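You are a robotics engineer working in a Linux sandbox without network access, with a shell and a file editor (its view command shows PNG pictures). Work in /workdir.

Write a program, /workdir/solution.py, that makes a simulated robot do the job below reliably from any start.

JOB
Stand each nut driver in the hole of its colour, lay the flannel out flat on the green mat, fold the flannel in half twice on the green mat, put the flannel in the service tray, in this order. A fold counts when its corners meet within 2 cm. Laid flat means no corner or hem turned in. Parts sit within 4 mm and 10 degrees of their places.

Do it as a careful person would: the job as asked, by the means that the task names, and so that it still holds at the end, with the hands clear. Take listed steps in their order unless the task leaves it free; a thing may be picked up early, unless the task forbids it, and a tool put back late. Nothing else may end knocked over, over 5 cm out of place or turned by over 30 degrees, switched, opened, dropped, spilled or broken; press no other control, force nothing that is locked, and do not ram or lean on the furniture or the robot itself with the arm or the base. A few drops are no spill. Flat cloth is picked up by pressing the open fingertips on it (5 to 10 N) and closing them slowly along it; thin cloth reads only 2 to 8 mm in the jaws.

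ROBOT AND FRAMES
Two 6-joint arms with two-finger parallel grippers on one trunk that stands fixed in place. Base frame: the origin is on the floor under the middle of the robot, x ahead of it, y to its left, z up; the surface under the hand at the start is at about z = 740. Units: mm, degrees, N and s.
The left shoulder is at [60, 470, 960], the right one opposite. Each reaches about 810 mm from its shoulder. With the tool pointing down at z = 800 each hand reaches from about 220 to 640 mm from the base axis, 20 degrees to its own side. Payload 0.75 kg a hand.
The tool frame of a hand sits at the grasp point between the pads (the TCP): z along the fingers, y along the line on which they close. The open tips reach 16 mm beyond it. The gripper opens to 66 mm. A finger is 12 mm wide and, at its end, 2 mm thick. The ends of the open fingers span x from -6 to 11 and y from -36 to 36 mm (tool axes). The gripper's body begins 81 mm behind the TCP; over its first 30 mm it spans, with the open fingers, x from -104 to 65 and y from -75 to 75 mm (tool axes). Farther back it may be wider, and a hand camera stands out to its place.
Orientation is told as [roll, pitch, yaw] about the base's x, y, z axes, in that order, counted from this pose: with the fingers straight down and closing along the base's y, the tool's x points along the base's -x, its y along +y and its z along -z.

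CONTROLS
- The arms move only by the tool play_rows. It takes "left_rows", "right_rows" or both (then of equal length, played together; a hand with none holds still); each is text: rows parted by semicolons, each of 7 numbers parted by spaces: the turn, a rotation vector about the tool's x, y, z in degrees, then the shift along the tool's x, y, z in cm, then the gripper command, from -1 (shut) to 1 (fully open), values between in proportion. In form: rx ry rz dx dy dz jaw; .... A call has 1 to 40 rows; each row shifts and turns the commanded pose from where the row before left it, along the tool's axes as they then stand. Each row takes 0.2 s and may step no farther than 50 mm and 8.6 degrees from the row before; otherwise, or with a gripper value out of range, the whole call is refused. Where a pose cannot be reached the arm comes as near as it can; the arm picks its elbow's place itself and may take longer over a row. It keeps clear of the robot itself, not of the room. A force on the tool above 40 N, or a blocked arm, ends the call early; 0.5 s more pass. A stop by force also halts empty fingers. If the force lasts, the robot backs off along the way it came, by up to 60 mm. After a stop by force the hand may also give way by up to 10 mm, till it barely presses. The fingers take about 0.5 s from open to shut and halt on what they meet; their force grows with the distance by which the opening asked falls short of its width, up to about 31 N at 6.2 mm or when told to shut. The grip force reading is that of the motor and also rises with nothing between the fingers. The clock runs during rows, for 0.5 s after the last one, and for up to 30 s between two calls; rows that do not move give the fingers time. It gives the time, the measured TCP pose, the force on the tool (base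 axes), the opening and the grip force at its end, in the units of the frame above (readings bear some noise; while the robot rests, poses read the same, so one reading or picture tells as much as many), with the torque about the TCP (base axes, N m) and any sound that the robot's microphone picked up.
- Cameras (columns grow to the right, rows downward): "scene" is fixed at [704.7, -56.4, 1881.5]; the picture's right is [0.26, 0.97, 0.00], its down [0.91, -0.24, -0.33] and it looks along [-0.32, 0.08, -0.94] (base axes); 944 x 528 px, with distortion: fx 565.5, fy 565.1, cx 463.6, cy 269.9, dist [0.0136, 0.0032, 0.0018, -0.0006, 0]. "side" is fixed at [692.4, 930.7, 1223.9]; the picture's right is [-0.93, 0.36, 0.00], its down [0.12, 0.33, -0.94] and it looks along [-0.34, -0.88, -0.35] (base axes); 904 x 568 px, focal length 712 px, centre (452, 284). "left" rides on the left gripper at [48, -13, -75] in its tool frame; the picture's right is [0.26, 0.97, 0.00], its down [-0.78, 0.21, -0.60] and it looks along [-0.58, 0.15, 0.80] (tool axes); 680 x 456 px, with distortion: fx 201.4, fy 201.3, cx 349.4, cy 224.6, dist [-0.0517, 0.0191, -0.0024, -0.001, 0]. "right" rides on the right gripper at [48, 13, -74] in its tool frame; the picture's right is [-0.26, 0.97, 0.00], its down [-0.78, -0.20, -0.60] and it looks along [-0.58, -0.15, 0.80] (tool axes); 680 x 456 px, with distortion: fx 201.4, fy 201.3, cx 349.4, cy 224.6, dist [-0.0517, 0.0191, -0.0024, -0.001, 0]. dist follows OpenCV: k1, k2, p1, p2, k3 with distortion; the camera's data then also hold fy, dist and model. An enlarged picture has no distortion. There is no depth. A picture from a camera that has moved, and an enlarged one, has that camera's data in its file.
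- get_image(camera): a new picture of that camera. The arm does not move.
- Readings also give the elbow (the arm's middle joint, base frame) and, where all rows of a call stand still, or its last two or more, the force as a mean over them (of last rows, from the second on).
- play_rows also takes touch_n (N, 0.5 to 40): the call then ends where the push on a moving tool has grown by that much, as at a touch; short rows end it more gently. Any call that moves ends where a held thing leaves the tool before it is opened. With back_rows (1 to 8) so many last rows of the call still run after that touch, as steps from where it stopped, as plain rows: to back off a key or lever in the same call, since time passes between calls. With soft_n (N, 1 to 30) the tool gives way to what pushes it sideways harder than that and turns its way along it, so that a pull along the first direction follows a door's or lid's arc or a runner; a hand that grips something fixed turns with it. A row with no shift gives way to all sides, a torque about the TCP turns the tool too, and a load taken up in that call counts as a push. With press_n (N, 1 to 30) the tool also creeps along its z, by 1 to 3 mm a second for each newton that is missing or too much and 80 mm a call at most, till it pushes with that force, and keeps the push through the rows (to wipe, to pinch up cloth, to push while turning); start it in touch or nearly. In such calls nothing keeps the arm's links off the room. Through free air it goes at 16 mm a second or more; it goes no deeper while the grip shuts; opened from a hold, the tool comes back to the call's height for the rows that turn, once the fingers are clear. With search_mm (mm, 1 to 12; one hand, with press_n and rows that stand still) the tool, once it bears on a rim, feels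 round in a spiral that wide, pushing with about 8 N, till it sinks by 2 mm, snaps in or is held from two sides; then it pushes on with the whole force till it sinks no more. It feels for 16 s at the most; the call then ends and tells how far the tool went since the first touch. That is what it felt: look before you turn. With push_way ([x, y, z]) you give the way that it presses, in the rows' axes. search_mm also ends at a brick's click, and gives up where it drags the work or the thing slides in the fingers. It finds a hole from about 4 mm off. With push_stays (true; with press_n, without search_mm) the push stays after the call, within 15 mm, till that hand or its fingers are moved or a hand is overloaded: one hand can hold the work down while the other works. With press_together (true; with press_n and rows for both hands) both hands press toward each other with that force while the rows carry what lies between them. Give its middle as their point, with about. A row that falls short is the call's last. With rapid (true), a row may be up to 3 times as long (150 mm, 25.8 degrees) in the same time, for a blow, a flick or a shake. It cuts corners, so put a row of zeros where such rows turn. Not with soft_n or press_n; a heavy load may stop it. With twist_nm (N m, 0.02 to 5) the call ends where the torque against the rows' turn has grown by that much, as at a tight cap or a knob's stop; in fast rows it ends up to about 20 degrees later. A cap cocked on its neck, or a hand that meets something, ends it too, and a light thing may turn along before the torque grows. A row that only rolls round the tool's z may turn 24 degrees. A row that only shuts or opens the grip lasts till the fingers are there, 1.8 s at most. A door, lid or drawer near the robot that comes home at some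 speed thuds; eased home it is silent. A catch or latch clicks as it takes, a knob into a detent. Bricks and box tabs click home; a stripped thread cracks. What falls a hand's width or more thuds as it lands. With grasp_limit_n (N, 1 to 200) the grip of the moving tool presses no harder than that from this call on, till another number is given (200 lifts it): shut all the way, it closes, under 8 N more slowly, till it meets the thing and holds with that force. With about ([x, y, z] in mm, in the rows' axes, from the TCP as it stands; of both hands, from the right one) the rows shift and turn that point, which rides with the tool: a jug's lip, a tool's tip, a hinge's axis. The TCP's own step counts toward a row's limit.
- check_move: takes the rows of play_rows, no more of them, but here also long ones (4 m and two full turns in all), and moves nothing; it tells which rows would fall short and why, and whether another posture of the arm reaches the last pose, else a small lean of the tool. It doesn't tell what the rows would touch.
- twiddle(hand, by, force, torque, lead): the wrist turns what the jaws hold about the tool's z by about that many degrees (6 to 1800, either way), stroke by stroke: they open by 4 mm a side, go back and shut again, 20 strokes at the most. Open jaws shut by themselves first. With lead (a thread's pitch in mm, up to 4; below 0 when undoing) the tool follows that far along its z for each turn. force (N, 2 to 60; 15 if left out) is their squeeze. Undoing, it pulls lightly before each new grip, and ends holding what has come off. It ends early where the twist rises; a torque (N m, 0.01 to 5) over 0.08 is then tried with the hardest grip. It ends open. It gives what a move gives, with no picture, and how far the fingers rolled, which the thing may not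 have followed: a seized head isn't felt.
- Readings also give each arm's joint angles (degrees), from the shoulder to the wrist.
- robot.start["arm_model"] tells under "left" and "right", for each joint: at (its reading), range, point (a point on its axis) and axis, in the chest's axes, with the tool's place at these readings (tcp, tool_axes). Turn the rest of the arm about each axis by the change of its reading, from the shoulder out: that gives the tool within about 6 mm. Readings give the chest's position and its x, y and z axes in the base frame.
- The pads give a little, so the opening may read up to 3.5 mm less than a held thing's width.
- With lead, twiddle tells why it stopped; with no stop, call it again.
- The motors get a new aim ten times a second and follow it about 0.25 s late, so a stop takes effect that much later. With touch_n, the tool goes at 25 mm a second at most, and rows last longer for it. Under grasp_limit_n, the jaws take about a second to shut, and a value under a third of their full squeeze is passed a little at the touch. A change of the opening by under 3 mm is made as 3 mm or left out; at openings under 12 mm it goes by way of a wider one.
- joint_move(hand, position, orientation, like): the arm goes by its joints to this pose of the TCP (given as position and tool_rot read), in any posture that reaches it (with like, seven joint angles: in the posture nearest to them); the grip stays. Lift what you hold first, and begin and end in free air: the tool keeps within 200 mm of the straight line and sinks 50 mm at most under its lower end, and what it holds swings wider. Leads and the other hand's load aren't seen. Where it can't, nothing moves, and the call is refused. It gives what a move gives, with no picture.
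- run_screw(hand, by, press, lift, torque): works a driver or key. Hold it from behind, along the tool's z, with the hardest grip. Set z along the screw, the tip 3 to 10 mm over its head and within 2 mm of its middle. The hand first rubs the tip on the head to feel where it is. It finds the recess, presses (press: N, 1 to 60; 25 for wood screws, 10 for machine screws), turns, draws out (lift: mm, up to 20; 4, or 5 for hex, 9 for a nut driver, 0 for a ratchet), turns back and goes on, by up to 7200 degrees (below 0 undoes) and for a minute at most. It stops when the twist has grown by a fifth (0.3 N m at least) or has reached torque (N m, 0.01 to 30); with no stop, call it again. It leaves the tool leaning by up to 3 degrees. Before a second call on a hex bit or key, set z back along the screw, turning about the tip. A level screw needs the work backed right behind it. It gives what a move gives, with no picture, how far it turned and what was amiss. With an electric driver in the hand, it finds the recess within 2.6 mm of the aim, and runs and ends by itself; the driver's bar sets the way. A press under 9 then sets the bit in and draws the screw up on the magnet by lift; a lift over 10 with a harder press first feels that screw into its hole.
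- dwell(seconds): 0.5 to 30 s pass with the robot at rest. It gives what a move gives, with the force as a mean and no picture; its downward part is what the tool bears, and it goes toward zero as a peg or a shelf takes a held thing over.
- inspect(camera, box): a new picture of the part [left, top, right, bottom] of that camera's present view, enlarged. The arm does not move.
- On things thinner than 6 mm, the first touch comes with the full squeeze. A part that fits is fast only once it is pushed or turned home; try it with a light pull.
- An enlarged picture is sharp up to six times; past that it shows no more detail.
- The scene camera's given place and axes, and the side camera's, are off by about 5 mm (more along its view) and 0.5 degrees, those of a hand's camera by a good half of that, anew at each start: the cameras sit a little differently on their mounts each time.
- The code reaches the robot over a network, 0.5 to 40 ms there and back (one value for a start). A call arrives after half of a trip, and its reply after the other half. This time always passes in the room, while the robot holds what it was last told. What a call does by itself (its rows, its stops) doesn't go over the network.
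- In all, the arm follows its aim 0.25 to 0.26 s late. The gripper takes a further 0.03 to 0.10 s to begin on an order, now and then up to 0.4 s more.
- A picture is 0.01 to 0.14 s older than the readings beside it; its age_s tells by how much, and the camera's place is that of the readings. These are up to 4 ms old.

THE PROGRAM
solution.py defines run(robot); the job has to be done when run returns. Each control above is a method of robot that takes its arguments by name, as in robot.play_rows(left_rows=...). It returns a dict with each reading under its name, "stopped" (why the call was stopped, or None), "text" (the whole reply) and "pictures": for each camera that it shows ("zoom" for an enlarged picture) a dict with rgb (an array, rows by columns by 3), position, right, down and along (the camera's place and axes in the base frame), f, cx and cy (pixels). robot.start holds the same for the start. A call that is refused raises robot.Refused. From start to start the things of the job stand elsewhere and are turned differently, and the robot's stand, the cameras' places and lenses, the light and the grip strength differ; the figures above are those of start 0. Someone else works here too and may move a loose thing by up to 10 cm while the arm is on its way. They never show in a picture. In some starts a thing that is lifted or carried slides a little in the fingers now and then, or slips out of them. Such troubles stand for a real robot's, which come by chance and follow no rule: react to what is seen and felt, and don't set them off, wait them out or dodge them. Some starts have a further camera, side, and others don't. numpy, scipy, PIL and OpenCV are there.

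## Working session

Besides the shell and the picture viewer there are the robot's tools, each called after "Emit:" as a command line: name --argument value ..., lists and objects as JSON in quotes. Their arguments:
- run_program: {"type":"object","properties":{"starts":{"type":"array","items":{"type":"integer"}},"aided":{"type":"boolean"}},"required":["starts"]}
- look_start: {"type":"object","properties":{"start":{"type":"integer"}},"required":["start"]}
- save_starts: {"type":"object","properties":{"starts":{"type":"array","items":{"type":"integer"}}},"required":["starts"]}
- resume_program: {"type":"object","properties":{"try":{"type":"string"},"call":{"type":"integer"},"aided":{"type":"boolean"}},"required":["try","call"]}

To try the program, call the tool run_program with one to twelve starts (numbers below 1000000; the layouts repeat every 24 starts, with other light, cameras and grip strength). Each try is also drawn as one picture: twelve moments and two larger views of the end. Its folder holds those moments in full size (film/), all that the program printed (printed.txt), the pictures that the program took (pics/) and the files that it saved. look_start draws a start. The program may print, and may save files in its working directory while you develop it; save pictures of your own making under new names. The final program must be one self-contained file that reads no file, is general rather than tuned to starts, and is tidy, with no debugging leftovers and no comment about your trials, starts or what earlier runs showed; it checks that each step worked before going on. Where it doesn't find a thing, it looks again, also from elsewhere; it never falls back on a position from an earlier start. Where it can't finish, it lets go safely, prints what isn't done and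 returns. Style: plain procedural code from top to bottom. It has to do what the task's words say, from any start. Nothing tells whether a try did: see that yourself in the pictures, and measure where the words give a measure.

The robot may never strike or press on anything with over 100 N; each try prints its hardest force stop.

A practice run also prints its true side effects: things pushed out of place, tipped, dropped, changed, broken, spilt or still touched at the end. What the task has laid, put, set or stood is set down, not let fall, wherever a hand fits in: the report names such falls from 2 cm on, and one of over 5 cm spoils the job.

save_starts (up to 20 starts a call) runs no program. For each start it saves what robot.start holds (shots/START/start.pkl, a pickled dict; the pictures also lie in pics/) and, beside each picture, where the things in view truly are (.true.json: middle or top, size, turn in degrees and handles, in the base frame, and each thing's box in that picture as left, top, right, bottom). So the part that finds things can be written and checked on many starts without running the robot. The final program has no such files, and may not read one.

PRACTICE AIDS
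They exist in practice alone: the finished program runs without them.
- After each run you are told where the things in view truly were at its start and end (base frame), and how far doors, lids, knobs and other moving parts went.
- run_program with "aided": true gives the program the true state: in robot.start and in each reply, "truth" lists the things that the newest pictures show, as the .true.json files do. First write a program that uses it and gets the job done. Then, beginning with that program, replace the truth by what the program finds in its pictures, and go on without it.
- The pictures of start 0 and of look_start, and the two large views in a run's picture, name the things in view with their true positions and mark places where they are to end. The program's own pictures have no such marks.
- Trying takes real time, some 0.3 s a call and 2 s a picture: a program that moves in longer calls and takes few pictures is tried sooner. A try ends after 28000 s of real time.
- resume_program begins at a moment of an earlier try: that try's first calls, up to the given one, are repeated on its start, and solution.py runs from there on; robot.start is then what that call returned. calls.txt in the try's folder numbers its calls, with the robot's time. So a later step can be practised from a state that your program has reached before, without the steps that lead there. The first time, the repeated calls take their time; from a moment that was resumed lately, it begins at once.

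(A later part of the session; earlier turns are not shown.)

```bash
cd /workdir; cat src/j_cloth_moves.py src/k_spreading.py
```

```text
# ---------------------------------------------------------------- handling the flannel

PINCH_OPENING, SWEEP_OPENING, HANDS_APART = 38.0, 44.0, 235.0
PATS = np.array([[26, 26], [9, 30], [30, 9], [9, 9]])  # how far from a corner, along both its edges


class Mishap(Trouble):
    """The flannel was missed or lost, and has to be looked at afresh."""


def reaching(hand, place, twist, least=0):
    """The posture at a place with the fingers leaning outward no more than is needed, or None."""
    for lean in range(least, 100, 2):
        axes = tool_axes(bearing(hand, place), lean) @ about_z(-twist)
        for q in postures(hand, place, axes, TIP, 1):
            if q[2] > 36 and abs(q[3]) < 90:
                return q
    return None


def reach_at(hand, height):
    """How far from its shoulder a hand can carry the flannel at a height above the mat."""
    for radius in range(min(810, int(700 + height)), 500, -5):
        if reaching(hand, at_height(SHOULDER[hand][:2] + [radius, 0], TABLE_Z + height), 0) is not None:
            break
    return radius - 5.0


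def yaw_of(hand):
    """Where the hand would face if its lean away from the shoulder were taken out."""
    place, axes = aimed_at(hand)
    side = at_height(across(direction(bearing(hand, place))), 0)
    return bearing(hand, place) + np.degrees(np.arctan2(side @ -axes[:, 0], side @ axes[:, 1]))


def holds_cloth(hand):
    return 0.7 < width(hand) < 25


def carry(paths):
    """Follow paths with the flannel. The fingers hardly feel it, so only the next look tells whether it was lost."""
    for _ in range(4):
        stopped = follow(paths)
        if not stopped or all(np.abs(path[-1] - S.reading[hand]).max() < 4 for hand, path in paths.items()):
            return
        if "left the tool" not in stopped:
            break
        done = np.argmin(sum(length(np.array(path) - S.reading[hand]) for hand, path in paths.items()))
        paths = {hand: path[done + 1:] or path[-1:] for hand, path in paths.items()}
        for hand in paths:
            anchor(hand)
    raise Mishap(stopped)


def glide(stations, yaws=None, step=26.0):
    """Carry the flannel through stations, each with a place for every hand, leaning as the reach needs."""
    routes = {hand: np.array([aimed_at(hand)[0]] + [station[hand] for station in stations]) for hand in stations[0]}
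    run = np.r_[0, np.cumsum(np.max([length(np.diff(places, axis=0)) for places in routes.values()], 0) + 1e-6)]
    first = {hand: yaw_of(hand) for hand in routes}
    spin = {hand: wrap(yaws[hand] - first[hand]) if yaws else 0.0 for hand in routes}
    count = int(max(run[-1] / step, *(abs(angle) / 7 for angle in spin.values()))) + 1
    paths = {}
    for hand, places in routes.items():
        q, paths[hand] = S.goal[hand], []
        for share in np.arange(1, count + 1) / count:
            place = np.array([np.interp(share * run[-1], run, places[:, i]) for i in range(3)])
            twist = np.clip(first[hand] + share * spin[hand] - bearing(hand, place), -150, 150)
            ideal, axes = reaching(hand, place, twist), tool_pose(hand, q)[1]
            turn = np.zeros(3) if ideal is None else turn_of(axes.T @ tool_pose(hand, ideal)[1])
            q = solve_near(hand, place, axes @ turned(turn * min(1.0, 14.0 / (length(turn) + 1e-9))), q)
            paths[hand].append(q)
    carry(paths)


def above_mat(place, height):
    return at_height(place, TABLE_Z + height)


def abreast(left, span, height, way=None):
    """A station with the left hand over a place and the right hand a span from it, by default along the mat."""
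    way = S.mat[2] - 90 if way is None else way
    return {"left": above_mat(left, height), "right": above_mat(left[:2] + span * direction(way), height)}


def span_of(where=now_at):
    return length(where("left")[0] - where("right")[0])


def hang_up(left, height, yaws):
    """Raise the flannel that both hands hold, till it hangs between them along the mat."""
    start, gap = aimed_at("left")[0], aimed_at("right")[0] - aimed_at("left")[0]
    span, way = max(length(gap) - 20, HANDS_APART), heading(gap)
    glide([abreast(start[:2] + share ** 2 * (left - start[:2]), span, 60 + np.sqrt(share) * (height - 60),
                   way + share * wrap(S.mat[2] - 90 - way)) for share in (0.1, 0.3, 0.5, 0.75, 1)], yaws)


def stretch():
    """Part the hands till the flannel holds them back; returns the span at which it is just straight."""
    left = aimed_at("left")[0]
    slack = np.clip(span_of(aimed_at) - span_of(), -4, 4)
    while span_of(aimed_at) - span_of() < slack + 8:
        if span_of() > LONG_SIDE + 45:
            raise Mishap("the flannel does not hang between the hands")
        glide([abreast(left, span_of(aimed_at) + 13, left[2] - TABLE_Z)])
    log("SPAN", span_of()); snap()  # DEV
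    return span_of()


def tipped(axes, toward, angle):
    """These axes, turned so that the fingertips point more toward a heading."""
    return turned(angle * at_height(direction(toward - 90), 0)) @ axes


def low_pose(hand, spots, yaw, toward=0.0, tilt=0.0, ground=TABLE_Z, least=0):
    """The least lean with which the fingertips can touch the ground at these spots, or None."""
    outward = 1 if abs(wrap(yaw - bearing(hand, spots[0]))) <= 90 else -1
    for lean in range(least, 50, 4):
        axes = tipped(tool_axes(yaw, outward * lean), toward, tilt)
        options = [[q for q in postures(hand, at_height(spot, ground - 6), axes, TIP, 1)
                    if q[2] > 34 and abs(q[3]) < 100 and headroom(hand, q, ground=TABLE_Z - 20) > 0] for spot in spots]
        if all(options):
            return SimpleNamespace(hand=hand, spot=spots[0], yaw=yaw, lean=lean, axes=axes, posture=options[0][0])
    return None


def facing(hand, place, line_heading):
    """Of the two ways along a line, the one that leads away from the shoulder."""
    return bearing(hand, place) + wrap(line_heading - bearing(hand, place), 180)


def plan_pinch(hand, cloth, target, shun=()):
    """Where and how both fingers can press on the cloth nearest to a target; None if out of reach."""
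    grid = target + np.stack(np.mgrid[-60:61:2, -60:61:2], -1).reshape(-1, 2)
    grid = grid[within(S.mat, (-MAT_HALF, MAT_HALF), grid, -3)]
    feet = np.array([[x, y] for x in (-5, 5) for y in (-PINCH_OPENING / 2 - 1.5, PINCH_OPENING / 2 + 1.5)])
    plans = []
    for turn in np.arange(-90, 90, 7.5) if len(grid) else []:
        yaw = bearing(hand, target) + turn
        cramped = value_at(cloth, cloth.depth, grid[:, None] + from_frame(np.array([0, 0, yaw]), feet)).min(1) < 4
        plan = not cramped.all() and low_pose(hand, [grid[np.argmin(length(grid - target) + 1000 * cramped)]], yaw)
        if plan and arms_apart(hand, plan.posture) > 38:
            plan.cost = length(plan.spot - target) + 0.25 * plan.lean + 0.04 * abs(turn)
            plan.cost += sum(max(0.0, 20 - 0.5 * abs(wrap(yaw - failed, 180))) for failed in shun)
            plans.append(plan)
    return min(plans, key=lambda plan: plan.cost, default=None)


def plan_sweep(hand, edge, inward, yaw=None, least=0, tilt=5.0, opening=SWEEP_OPENING):
    """How one finger, on the mat before an edge, can sweep all layers up against the other; None if out of reach."""
    spots = [edge + inset * direction(inward) for inset in (opening / 2 - 6, opening - 6)]
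    plan = low_pose(hand, spots, facing(hand, edge, inward + 90) if yaw is None else yaw, inward, tilt, least=least)
    if plan:
        plan.inward, plan.opening = inward, opening
    return plan


def hover(plans, cloth, opening, top):
    """Bring the open fingers over their spots; returns whether the flannel still lies as it was seen."""
    for plan in plans:
        travel(plan.hand, line(plan.hand, plan.posture, above_mat(plan.spot, top + 20))[-1], opening, TABLE_Z + top + 80)
    settle([plan.hand for plan in plans], 2.0)
    return lies_as_before(cloth)


def close_on_cloth(plans, paths, openings, press, regrips=0):
    """Shut the fingers while they press on the mat and follow their paths, and lift them; returns whether that went through.

    The grip stays weak where the last bit of the order is left out; only opening a little cures that.
    """
    down = list(unit(sum(plan.axes.T @ -UP for plan in plans)))
    stopped = follow(paths, openings, press_n=press, push_way=down)
    if stopped and "left the tool" in stopped:
        stopped = follow({hand: path[-4:] for hand, path in paths.items()}, 0.0, press_n=press, push_way=down)
    if stopped:
        log("CLOSE STOPPED")  # DEV
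        let_go(list(paths), openings[0])
        return False
    for _ in range(regrips):
        weak = [hand for hand in paths if S.last[hand + "_grasp_force"] < 12 and width(hand) < 5]
        if weak:
            follow({hand: [S.goal[hand]] * 4 for hand in weak}, [10, 0, 0, 0], press_n=4.0, push_way=down)
    log("GRIP", [(plan.hand, int(plan.yaw), plan.lean, plan.spot, now_at(plan.hand)[0], width(plan.hand)) for plan in plans])  # DEV
    draw_off({hand: 38 * UP for hand in paths}, 9)
    for hand in paths:
        anchor(hand)
    log("HELD", "sweep" if hasattr(plans[0], "inward") else "pinch", [(width(hand), int(S.last[hand + "_grasp_force"])) for hand in paths])  # DEV
    return True


def pinch(plan, cloth, top):
    """Pinch up a ridge of the top layer; returns whether that worked."""
    if not hover([plan], cloth, PINCH_OPENING, top):
        return False
    move(plan.hand, above_mat(plan.spot, 2), plan.axes, step=7)
    openings = PINCH_OPENING * np.r_[1, np.linspace(1, 0, 6), 0]
    return close_on_cloth([plan], {plan.hand: [S.goal[plan.hand]] * 8}, openings, 7.0) and holds_cloth(plan.hand)


def sweep(plans, cloth):
    """Take an edge, with all its layers, between the fingers; returns whether that worked."""
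    opening, paths = plans[0].opening, {}
    shares = np.r_[0, 0, np.linspace(0, 0.7, 8), 1, 1, 1, 1]
    if not hover(plans, cloth, opening, 20.0):
        return False
    follow({plan.hand: line(plan.hand, S.goal[plan.hand], above_mat(plan.spot, 4), count=6) for plan in plans})
    for plan in plans:
        q, paths[plan.hand] = S.goal[plan.hand], []
        for share in shares:
            place = above_mat(plan.spot + share * opening / 2 * direction(plan.inward), 4)
            q = solve_near(plan.hand, place, tipped(plan.axes, plan.inward, 6.0 * share ** 1.5), q)
            paths[plan.hand].append(q)
    if not close_on_cloth(plans, paths, opening * (1 - shares), 4.0, 3):
        return False
    if min(width(hand) for hand in paths) < 0.4:
        log("SWEEP MISSED"); tipsnap(half=60)  # DEV
        draw_off({hand: -20 * UP for hand in paths}, 9)
        leave_edge(list(paths))
        return False
    return True


def draw_off(shifts, step):
    follow({hand: line(hand, S.goal[hand], aimed_at(hand)[0] + shift, step=step) for hand, shift in shifts.items()})


def slide(cloth, spots, shift, turn=0.0):
    """Press both fingertips on the flannel at the first spot in reach, slide it along the mat, and then turn it."""
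    spots = np.array(spots)[value_at(cloth, cloth.depth, spots) > 42]
    plans = (low_pose(hand, [spot, spot + shift], bearing(hand, spot + shift) - turn / 2) for spot in spots for hand in HANDS[::-1])
    plan = next(filter(None, plans), None)
    log("slide", shift, turn, plan and (plan.hand, plan.spot, plan.lean))  # DEV
    if plan and hover([plan], cloth, FULLY_OPEN, 25.0):
        hand, end = plan.hand, above_mat(plan.spot + shift + 6 * unit(shift), 4)
        move(hand, above_mat(plan.spot, 4), step=7)
        path = [S.goal[hand]] * 3 + line(hand, S.goal[hand], end, step=8)
        for angle in np.linspace(0, turn, int(abs(turn) / 6) + 1)[1:]:
            path.append(solve_near(hand, end, about_z(angle) @ plan.axes, path[-1]))
        follow({hand: path}, press_n=3.0, push_way=list(plan.axes.T @ -UP))
        draw_off({hand: 60 * UP}, 12)


def let_go(hands, opening=30.0):
    """Open the fingers where they are and draw them up out of the cloth."""
    set_opening(hands, opening)
    draw_off({hand: 60 * UP for hand in hands}, 15)


def lead_edge(ends, way, height, tilt, least=0, hands=HANDS):
    """Lead a held edge to these places, the hands tipped forward along a heading as far as their reach allows."""
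    poses = {}
    for hand, end in zip(hands, ends):
        yaw = yaw_of(hand) + wrap(way + 90 - yaw_of(hand), 180)
        options = (low_pose(hand, [end[:2]], yaw, way + 180, less, TABLE_Z + height + 2, least) for less in range(tilt, -41, -5))
        pose = next(filter(None, options), None)
        poses[hand] = (above_mat(end, height), pose.axes if pose else None)
        log("lead edge", hand, end, height, pose and pose.lean, pose and pose.axes[:, 2] * 10)  # DEV
    count = max(len(line(hand, S.goal[hand], *poses[hand], step=14)) for hand in hands)
    carry({hand: line(hand, S.goal[hand], *poses[hand], count=count) for hand in hands})


def leave_edge(hands=HANDS):
    """Open the fingers while they rise, so that the edge springs flat."""
    follow({hand: line(hand, S.goal[hand], aimed_at(hand)[0] + 12 * UP, count=5) for hand in hands}, [12, 24, 40, 56, 64])
    draw_off({hand: 30 * UP for hand in hands}, 12)


def pat_down(cloth, ways, least=0):
    """Pat the corners that lie farthest along two headings, so that the creases of the grips lie flat."""
    paths = {}
    for hand, way in zip(HANDS, ways):
        spots = outermost(cloth, way) - PATS @ [direction(way - 45), direction(way + 45)]
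        path = [reaching(hand, above_mat(spots[0], -4), 0, least)]
        if path[0] is not None:
            for spot in spots:
                for height in (36, 36, 24, 12, 3, -4, -4, -4, 10, 24, 36):
                    path += line(hand, path[-1], above_mat(spot, height), count=1)
            travel(hand, path[1], 0.0, TABLE_Z + 100)
            paths[hand] = path[1:] + line(hand, path[-1], above_mat(spots[-1], 70), count=2)
    if paths:
        settle(list(paths), 2.0)
        follow(paths)
    set_opening(HANDS, 30.0)


def put_down():
    """After a mishap, lower whatever may still hang in the fingers on to the mat and let it go."""
    hands = [hand for hand in HANDS if S.opening[hand] == 0]
    spots = from_frame(S.mat, np.linspace([-40, 0], [-150, 190], 20))
    for _ in range(2):
        try:
            for hand in hands:
                anchor(hand)
            if hands and max(aimed_at(hand)[0][2] for hand in hands) > TABLE_Z + 70:
                spot = spots[np.argmax(distance_from(hands[0], spots) < 730)]
                if len(hands) == 2:
                    spot = from_frame(S.mat, np.maximum(to_frame(S.mat, spot), [-200, HANDS_APART / 2]))
                stations = (abreast(spot, HANDS_APART * (len(hands) - 1), height) for height in (300, 60))
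                glide([{hand: station[hand] for hand in hands} for station in stations])
            break
        except Mishap:
            continue
    let_go(hands or HANDS)


# ---------------------------------------------------------------- spreading the flannel
# Hung from a corner, the flannel has a stretch of its far hem level, next to the far end of a long edge.
# Stretched between these two, it hangs flat, with the other long edge free.

HANGING_Z = 1390.0
FLAP = 36.0  # how far a held edge lies beyond the fingertips when it is put down
HANG = SHORT_SIDE - FLAP  # from the fingertips down to the free edge, held by a long edge


def take_corner(cloth, useless):
    """With the right hand, pinch the flannel where it looks most like a true corner, but not near a useless place."""
    failed = []
    for _ in range(5):
        plans = []
        for corner in cloth.corners + [SimpleNamespace(place=cloth.middle, likeness=-0.5)]:
            plan = plan_pinch("right", cloth, corner.place, failed)
            if plan:
                worth = corner.likeness + length(corner.place - cloth.middle) / 800 - plan.cost / 100
                plans.append((worth - (useless is not None and length(plan.spot - useless) < 110), plan))
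        if not plans:
            break
        log("take worth %.2f cost %.0f" % (max(w for w, _ in plans), max(plans, key=lambda rated: rated[0])[1].cost))  # DEV
        plan = max(plans, key=lambda rated: rated[0])[1]
        if pinch(plan, cloth, 75.0 if cloth.share < 0.35 else 35.0):
            return
        let_go(["right"])
        cloth, failed = look_at_cloth(), failed + [plan.yaw]
    raise Mishap("the right hand could not pinch the flannel")


def hanging_spot():
    """A spot well inside the mat over which both hands can work."""
    local = np.stack(np.mgrid[-110:1:10, -110:201:10], -1).reshape(-1, 2)
    spots = from_frame(S.mat, local)
    return spots[np.argmin(distance_from("right", spots) + 3 * (distance_from("left", spots) - 720).clip(0)
                           + 2 * (330 - spots[:, 0]).clip(0) + (local - [-20, 0]) ** 2 @ [0.01, 0.004])]


def pointing(hand, place, lean, twist):
    """The posture at a place with the fingers leaning away from the shoulder, or None."""
    options = postures(hand, place, tool_axes(bearing(hand, place), lean) @ about_z(-twist), TIP, 1)
    return next((q for q in options if abs(q[3]) < 90 and q[2] > 28), None)


def roll_to(hand, angle):
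    """Turn the wrist's last joint, and let the flannel come to rest."""
    q = np.r_[S.goal[hand][:5], angle]
    carry({hand: list(np.linspace(S.goal[hand], q, int(abs(angle - S.goal[hand][5]) / 8) + 2)) + [q] * 4})


def sight_hem(stands, steepest):
    """Look from both stands of the left hand for the best spot on a level hem; None unless it is seen twice."""
    top, cameras, found = now_at("right")[0], [take_picture("left")], None
    facing = bearing("left", top)
    for _ in range(4):
        stands.reverse()
        follow({"left": line("left", S.goal["left"], *tool_pose("left", stands[0], TIP), step=20) + [stands[0]]})
        cameras.append(take_picture("left"))
        spots = [spot for spot in hem_spots(sorted(cameras[-2:], key=lambda camera: camera["position"][2]), top, facing)
                 if spot.slope < steepest and abs(spot.slant) < 35 and spot.contrast > 0.4 and 285 < spot.depth < 395]
        before, found = found, min(spots, key=lambda spot: spot.depth + spot.slope + 0.2 * abs(spot.slant), default=None)
        if found is None:
            return None
        log("hem", found.place, "depth %.0f slope %.0f slant %.0f contrast %.1f" % (found.depth, found.slope, found.slant, found.contrast))  # DEV
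        if before and min(length(spot.place - before.place) for spot in spots) < 5:
            return found
    return None


def grip_hem(spot):
    """From below, get the left hand's fingers round a hanging hem and shut them; returns whether they hold it."""
    forward = at_height(direction(bearing("left", spot.place)), 0)
    options = (pointing("left", spot.place + 8 * (forward + UP), lean, 90) for lean in range(135, 109, -5))
    q = next((q for q in options if q is not None), None)
    if q is None:
        return False
    place, axes = tool_pose("left", q, TIP)
    before = line("left", q, place - 65 * axes[:, 2])[-1]
    follow({"left": swing("left", S.goal["left"], before)}, 44.0)
    settle(["left"], 2.0)
    move("left", place, axes, step=14)
    set_opening(["left"], 0.0, 3)
    move("left", place - 45 * forward, step=14)
    log("HELD hem", holds_cloth("left"), width("left"), "lean %.0f" % np.degrees(np.arccos(-axes[2, 2]))); snap(); take_picture("left")  # DEV
    return holds_cloth("left")


def catch_hem():
    """Hang the flannel from the right hand and turn it till the left hand can take its level hem."""
    spot = hanging_spot()
    top, facing = at_height(spot, HANGING_Z), bearing("left", spot)
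    roll = 160.0 * np.sign(S.goal["right"][5])
    glide([{"right": above_mat(aimed_at("right")[0], 200)}, {"right": top}], {"right": bearing("right", spot) - 0.9 * roll})
    stands = [pointing("left", at_height(spot - 200 * direction(facing), HANGING_Z - depth), 97, 0) for depth in (400, 350)]
    travel("left", stands[0], FULLY_OPEN, 930)
    settle(["left"], 4.0)
    for turn, share in enumerate(np.r_[1:-1.1:-0.25, -0.6:1.1:0.4]):
        roll_to("right", share * roll)
        hem = sight_hem(stands, 12 if turn < 9 else 22)
        if hem and grip_hem(hem):
            return True
        if hem:
            move("left", aimed_at("left")[0] - at_height(50 * direction(facing), 30), opening=FULLY_OPEN)
            follow({"left": swing("left", S.goal["left"], stands[0])})
    snap()  # DEV
    return False


def trail_out():
    """Draw the flannel that hangs from the right hand along the mat, so that its lowest corner lies bare; returns where it lets go."""
    park(["left"], mat_corners(10))
    start, end = from_frame(S.mat, [[-20, 130], [-40, -170]])
    start = end + unit(start - end) * min(300, 300 - (distance_from("right", start) - 640))
    glide([{"right": above_mat(start, 500)}, {"right": above_mat(0.8 * start + 0.2 * end, 420)}, {"right": above_mat(end, 130)}])
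    let_go(["right"])
    return end


def farthest_left(height, side):
    """How far along the mat the left hand can carry the flannel at a height."""
    xs = np.arange(-200.0, 241.0, 4.0)
    reached = distance_from("left", from_frame(S.mat, np.c_[xs, np.full(len(xs), side)])) < reach_at("left", height)
    return xs[reached].max(initial=xs[0])


def home_corner():
    """Where on the mat the flannel's near left corner is to lie: the nearer the left shoulder, the farther the mat is."""
    far = distance_from("left", S.mat)
    return np.array([max(np.interp(far, [700, 860], [-168, -186]), 250 - S.mat[0]), np.interp(far, [720, 860], [196, 222])])


def lay_away(span, side, height=HANG + 16):
    """Lay the flannel that hangs roughly by a long edge down away from the robot, so that its free edge lies nearest."""
    start = max(230 - S.mat[0], -205)
    while farthest_left(110, side) < start + 225:
        side += 5
    run = min(290.0, farthest_left(110, side) - start)
    station = lambda x, height: abreast(from_frame(S.mat, [start + x, side]), span, height)
    glide([station(10, height + 40), station(0, height)])
    set_opening(HANDS, 0.0, 4)
    glide([station(200, height - 100)], step=36)
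    glide([station(run, 110)], step=18)
    let_go(HANDS)


def open_up(cloth, useless):
    """Get a long edge of the flannel to lie on the near side of the mat; failing that, returns where the useless grip lies."""
    take_corner(cloth, useless)
    if not catch_hem():
        return trail_out()
    end = abreast(from_frame(S.mat, [-100, home_corner()[1] - 35]), 290, 390)
    halfway = {hand: (aimed_at(hand)[0] + end[hand]) / 2 for hand in HANDS}
    halfway["right"] += 60 * unit(halfway["right"] - halfway["left"])
    glide([halfway, end])
    span = stretch() - 6
    lay_away(span, home_corner()[1] - 18 + min(span - 382, 0), HANG)
    return None


def plan_hem_grip(hand, grip, tilt):
    plans = (plan_sweep(hand, grip.place, grip.inward, tilt=each) for each in (tilt, 0.5))
    return to_frame(S.mat, grip.place)[0] > 9 - MAT_HALF[0] and next(filter(None, plans), None)


def take_near_side(cloth):
    """Slide the ends of the near side to where the hands can take them, and take them; returns the grips and their plans."""
    tilts = [1.5, 4.5]
    for _ in range(6):
        grips = near_grips(cloth)
        if not grips:
            break
        plans = [plan_hem_grip(hand, grips[hand], tilts[0]) for hand in HANDS]
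        if all(plans) and sweep(plans, cloth):
            return grips, plans
        if all(plans):
            tilts.reverse()
        else:
            hand = HANDS[bool(plans[0])]
            place = to_frame(S.mat, grips[hand].place)
            goal = [max(280 - S.mat[0], -175), home_corner()[1] - grips[hand].beyond if hand == "left" else place[1]]
            inward = unit(cloth.middle - grips[hand].place)
            slide(cloth, grips[hand].place + np.arange(40, 200, 5)[:, None] * inward, from_frame(S.mat, goal) - grips[hand].place)
        cloth = look_at_cloth()
    raise Mishap("the near side of the flannel is out of reach")


def lift_edge(cloth):
    """Take the near side by its ends and stretch it in the air along the mat; returns the span, and where the left hand is."""
    grips, plans = take_near_side(cloth)
    side = home_corner()[1] - grips["left"].beyond
    hang_up(from_frame(S.mat, [-90, side]), HANG + 62, {plan.hand: S.mat[2] + plan.yaw - plan.inward for plan in plans})
    return stretch(), side


def fling(stroke):
    """Draw the hanging flannel back, swing it forward, and lower it just as its free edge has swung farthest."""
    course = [(share * stroke, 0) for share in [0.33, 0.78] + [1] * 10 + [0.5, 0]] + [(0, 5), (0, 45), (25, 75), (50, 100)]
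    back = at_height(direction(S.mat[2] + 180), 0)
    carry({hand: [line(hand, S.goal[hand], aimed_at(hand)[0] + x * back - drop * UP)[-1] for x, drop in course] for hand in HANDS})


def lay_out(span, side, flung):
    """Lay the flannel that hangs by a long edge flat toward the robot. Flung, it lands farther than the hands reach."""
    station = lambda x, height: abreast(from_frame(S.mat, [x, side]), span, height)
    run = HANG + (-5 if flung else 45)
    far = min(home_corner()[0] + FLAP + run, farthest_left(HANG + 25, side))
    near = max(far - run, 212 - S.mat[0])
    glide([station(far, HANG + 44)])
    settle(HANDS, 5.0)
    log("LAY OUT flung", flung, "far %.0f near %.0f short %.0f" % (far, near, near - far + run))  # DEV
    if flung or near > far - run + 15:
        fling(80.0 if near < far - run + 15 else 98.0)
    else:
        glide([station(far - 5, HANG + 18), station(far - 45, HANG - 14)], step=18)
    glide([station(near + 55, 62)], step=18)
    lead_edge(station(near, 0).values(), S.mat[2] + 180, 19, 20)
    leave_edge()


def shift_on_to_mat(cloth):
    """The least shift that brings the spread flannel wholly on to the mat. Its near edge may hang over the table's."""
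    corners = to_frame(S.mat, four_corners(cloth))
    if corners[:2, 0].min() < -MAT_HALF[0] - 12:
        corners[:2, 0] = corners[2:, 0] - SHORT_SIDE
    low, high = np.array([max(-188, 238 - S.mat[0]), 3 - MAT_HALF[1]]), MAT_HALF - 3
    return about_z(S.mat[2])[:2, :2] @ np.clip(0, low - corners.min(0), high - corners.max(0))


def smooth_out(cloth):
    """Slide the flannel that has been laid out on to the mat, and pat its near corners; returns how it then lies."""
    for _ in range(3):
        shift = shift_on_to_mat(cloth)
        if length(shift) < 6 or cloth.share < 0.7:
            break
        slide(cloth, cloth.middle + np.arange(130, -1, -10)[:, None] * unit(shift), shift + 5 * unit(shift))
        cloth = look_at_cloth()
    if 0.7 < unevenness(cloth) < 1.8:
        pat_down(cloth, (S.mat[2] + 135, S.mat[2] + 225))
        cloth = look_at_cloth()
    return cloth


def spread_flannel(folded):
    """Get the flannel flat on the mat, a long edge toward the robot; returns how it lies."""
    laid_out, layings, layouts, useless = False, 0, 0, None
    for _ in range(30):
        cloth = look_at_cloth()
        save_state("round%d" % S.count)  # DEV
        if laid_out or unevenness(cloth) < 1.8:
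            cloth = smooth_out(cloth)
            if unevenness(cloth) < 1 and length(shift_on_to_mat(cloth)) < 10:
                return cloth
        try:
            grips = near_grips(cloth)
            log("GRIPS", [(g.place, int(g.inward), int(g.beyond)) for g in grips.values()], grips and side_is_straight(cloth, grips))  # DEV
            if layings < 6 and not folded and grips and side_is_straight(cloth, grips):
                # A hem that is turned under comes out only when it hangs free, so the edges take turns.
                laid_out = not laid_out and length(grips["left"].place - grips["right"].place) > LONG_SIDE - 77
                layings, layouts = layings + 1, layouts + laid_out
                log("DO", "lay_out" if laid_out else "lay_away")  # DEV
                span, side = lift_edge(cloth)
                if laid_out:
                    lay_out(span, side, layouts % 2 == 1)
                else:
                    lay_away(span, side)
            else:
                laid_out, layings, folded = False, 0, False
                log("DO open_up")  # DEV
                useless = open_up(cloth, useless)
        except Mishap as mishap:
            log("MISHAP", mishap)  # DEV
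            laid_out = False
            put_down()
    raise Trouble("the flannel could not be laid flat")
```

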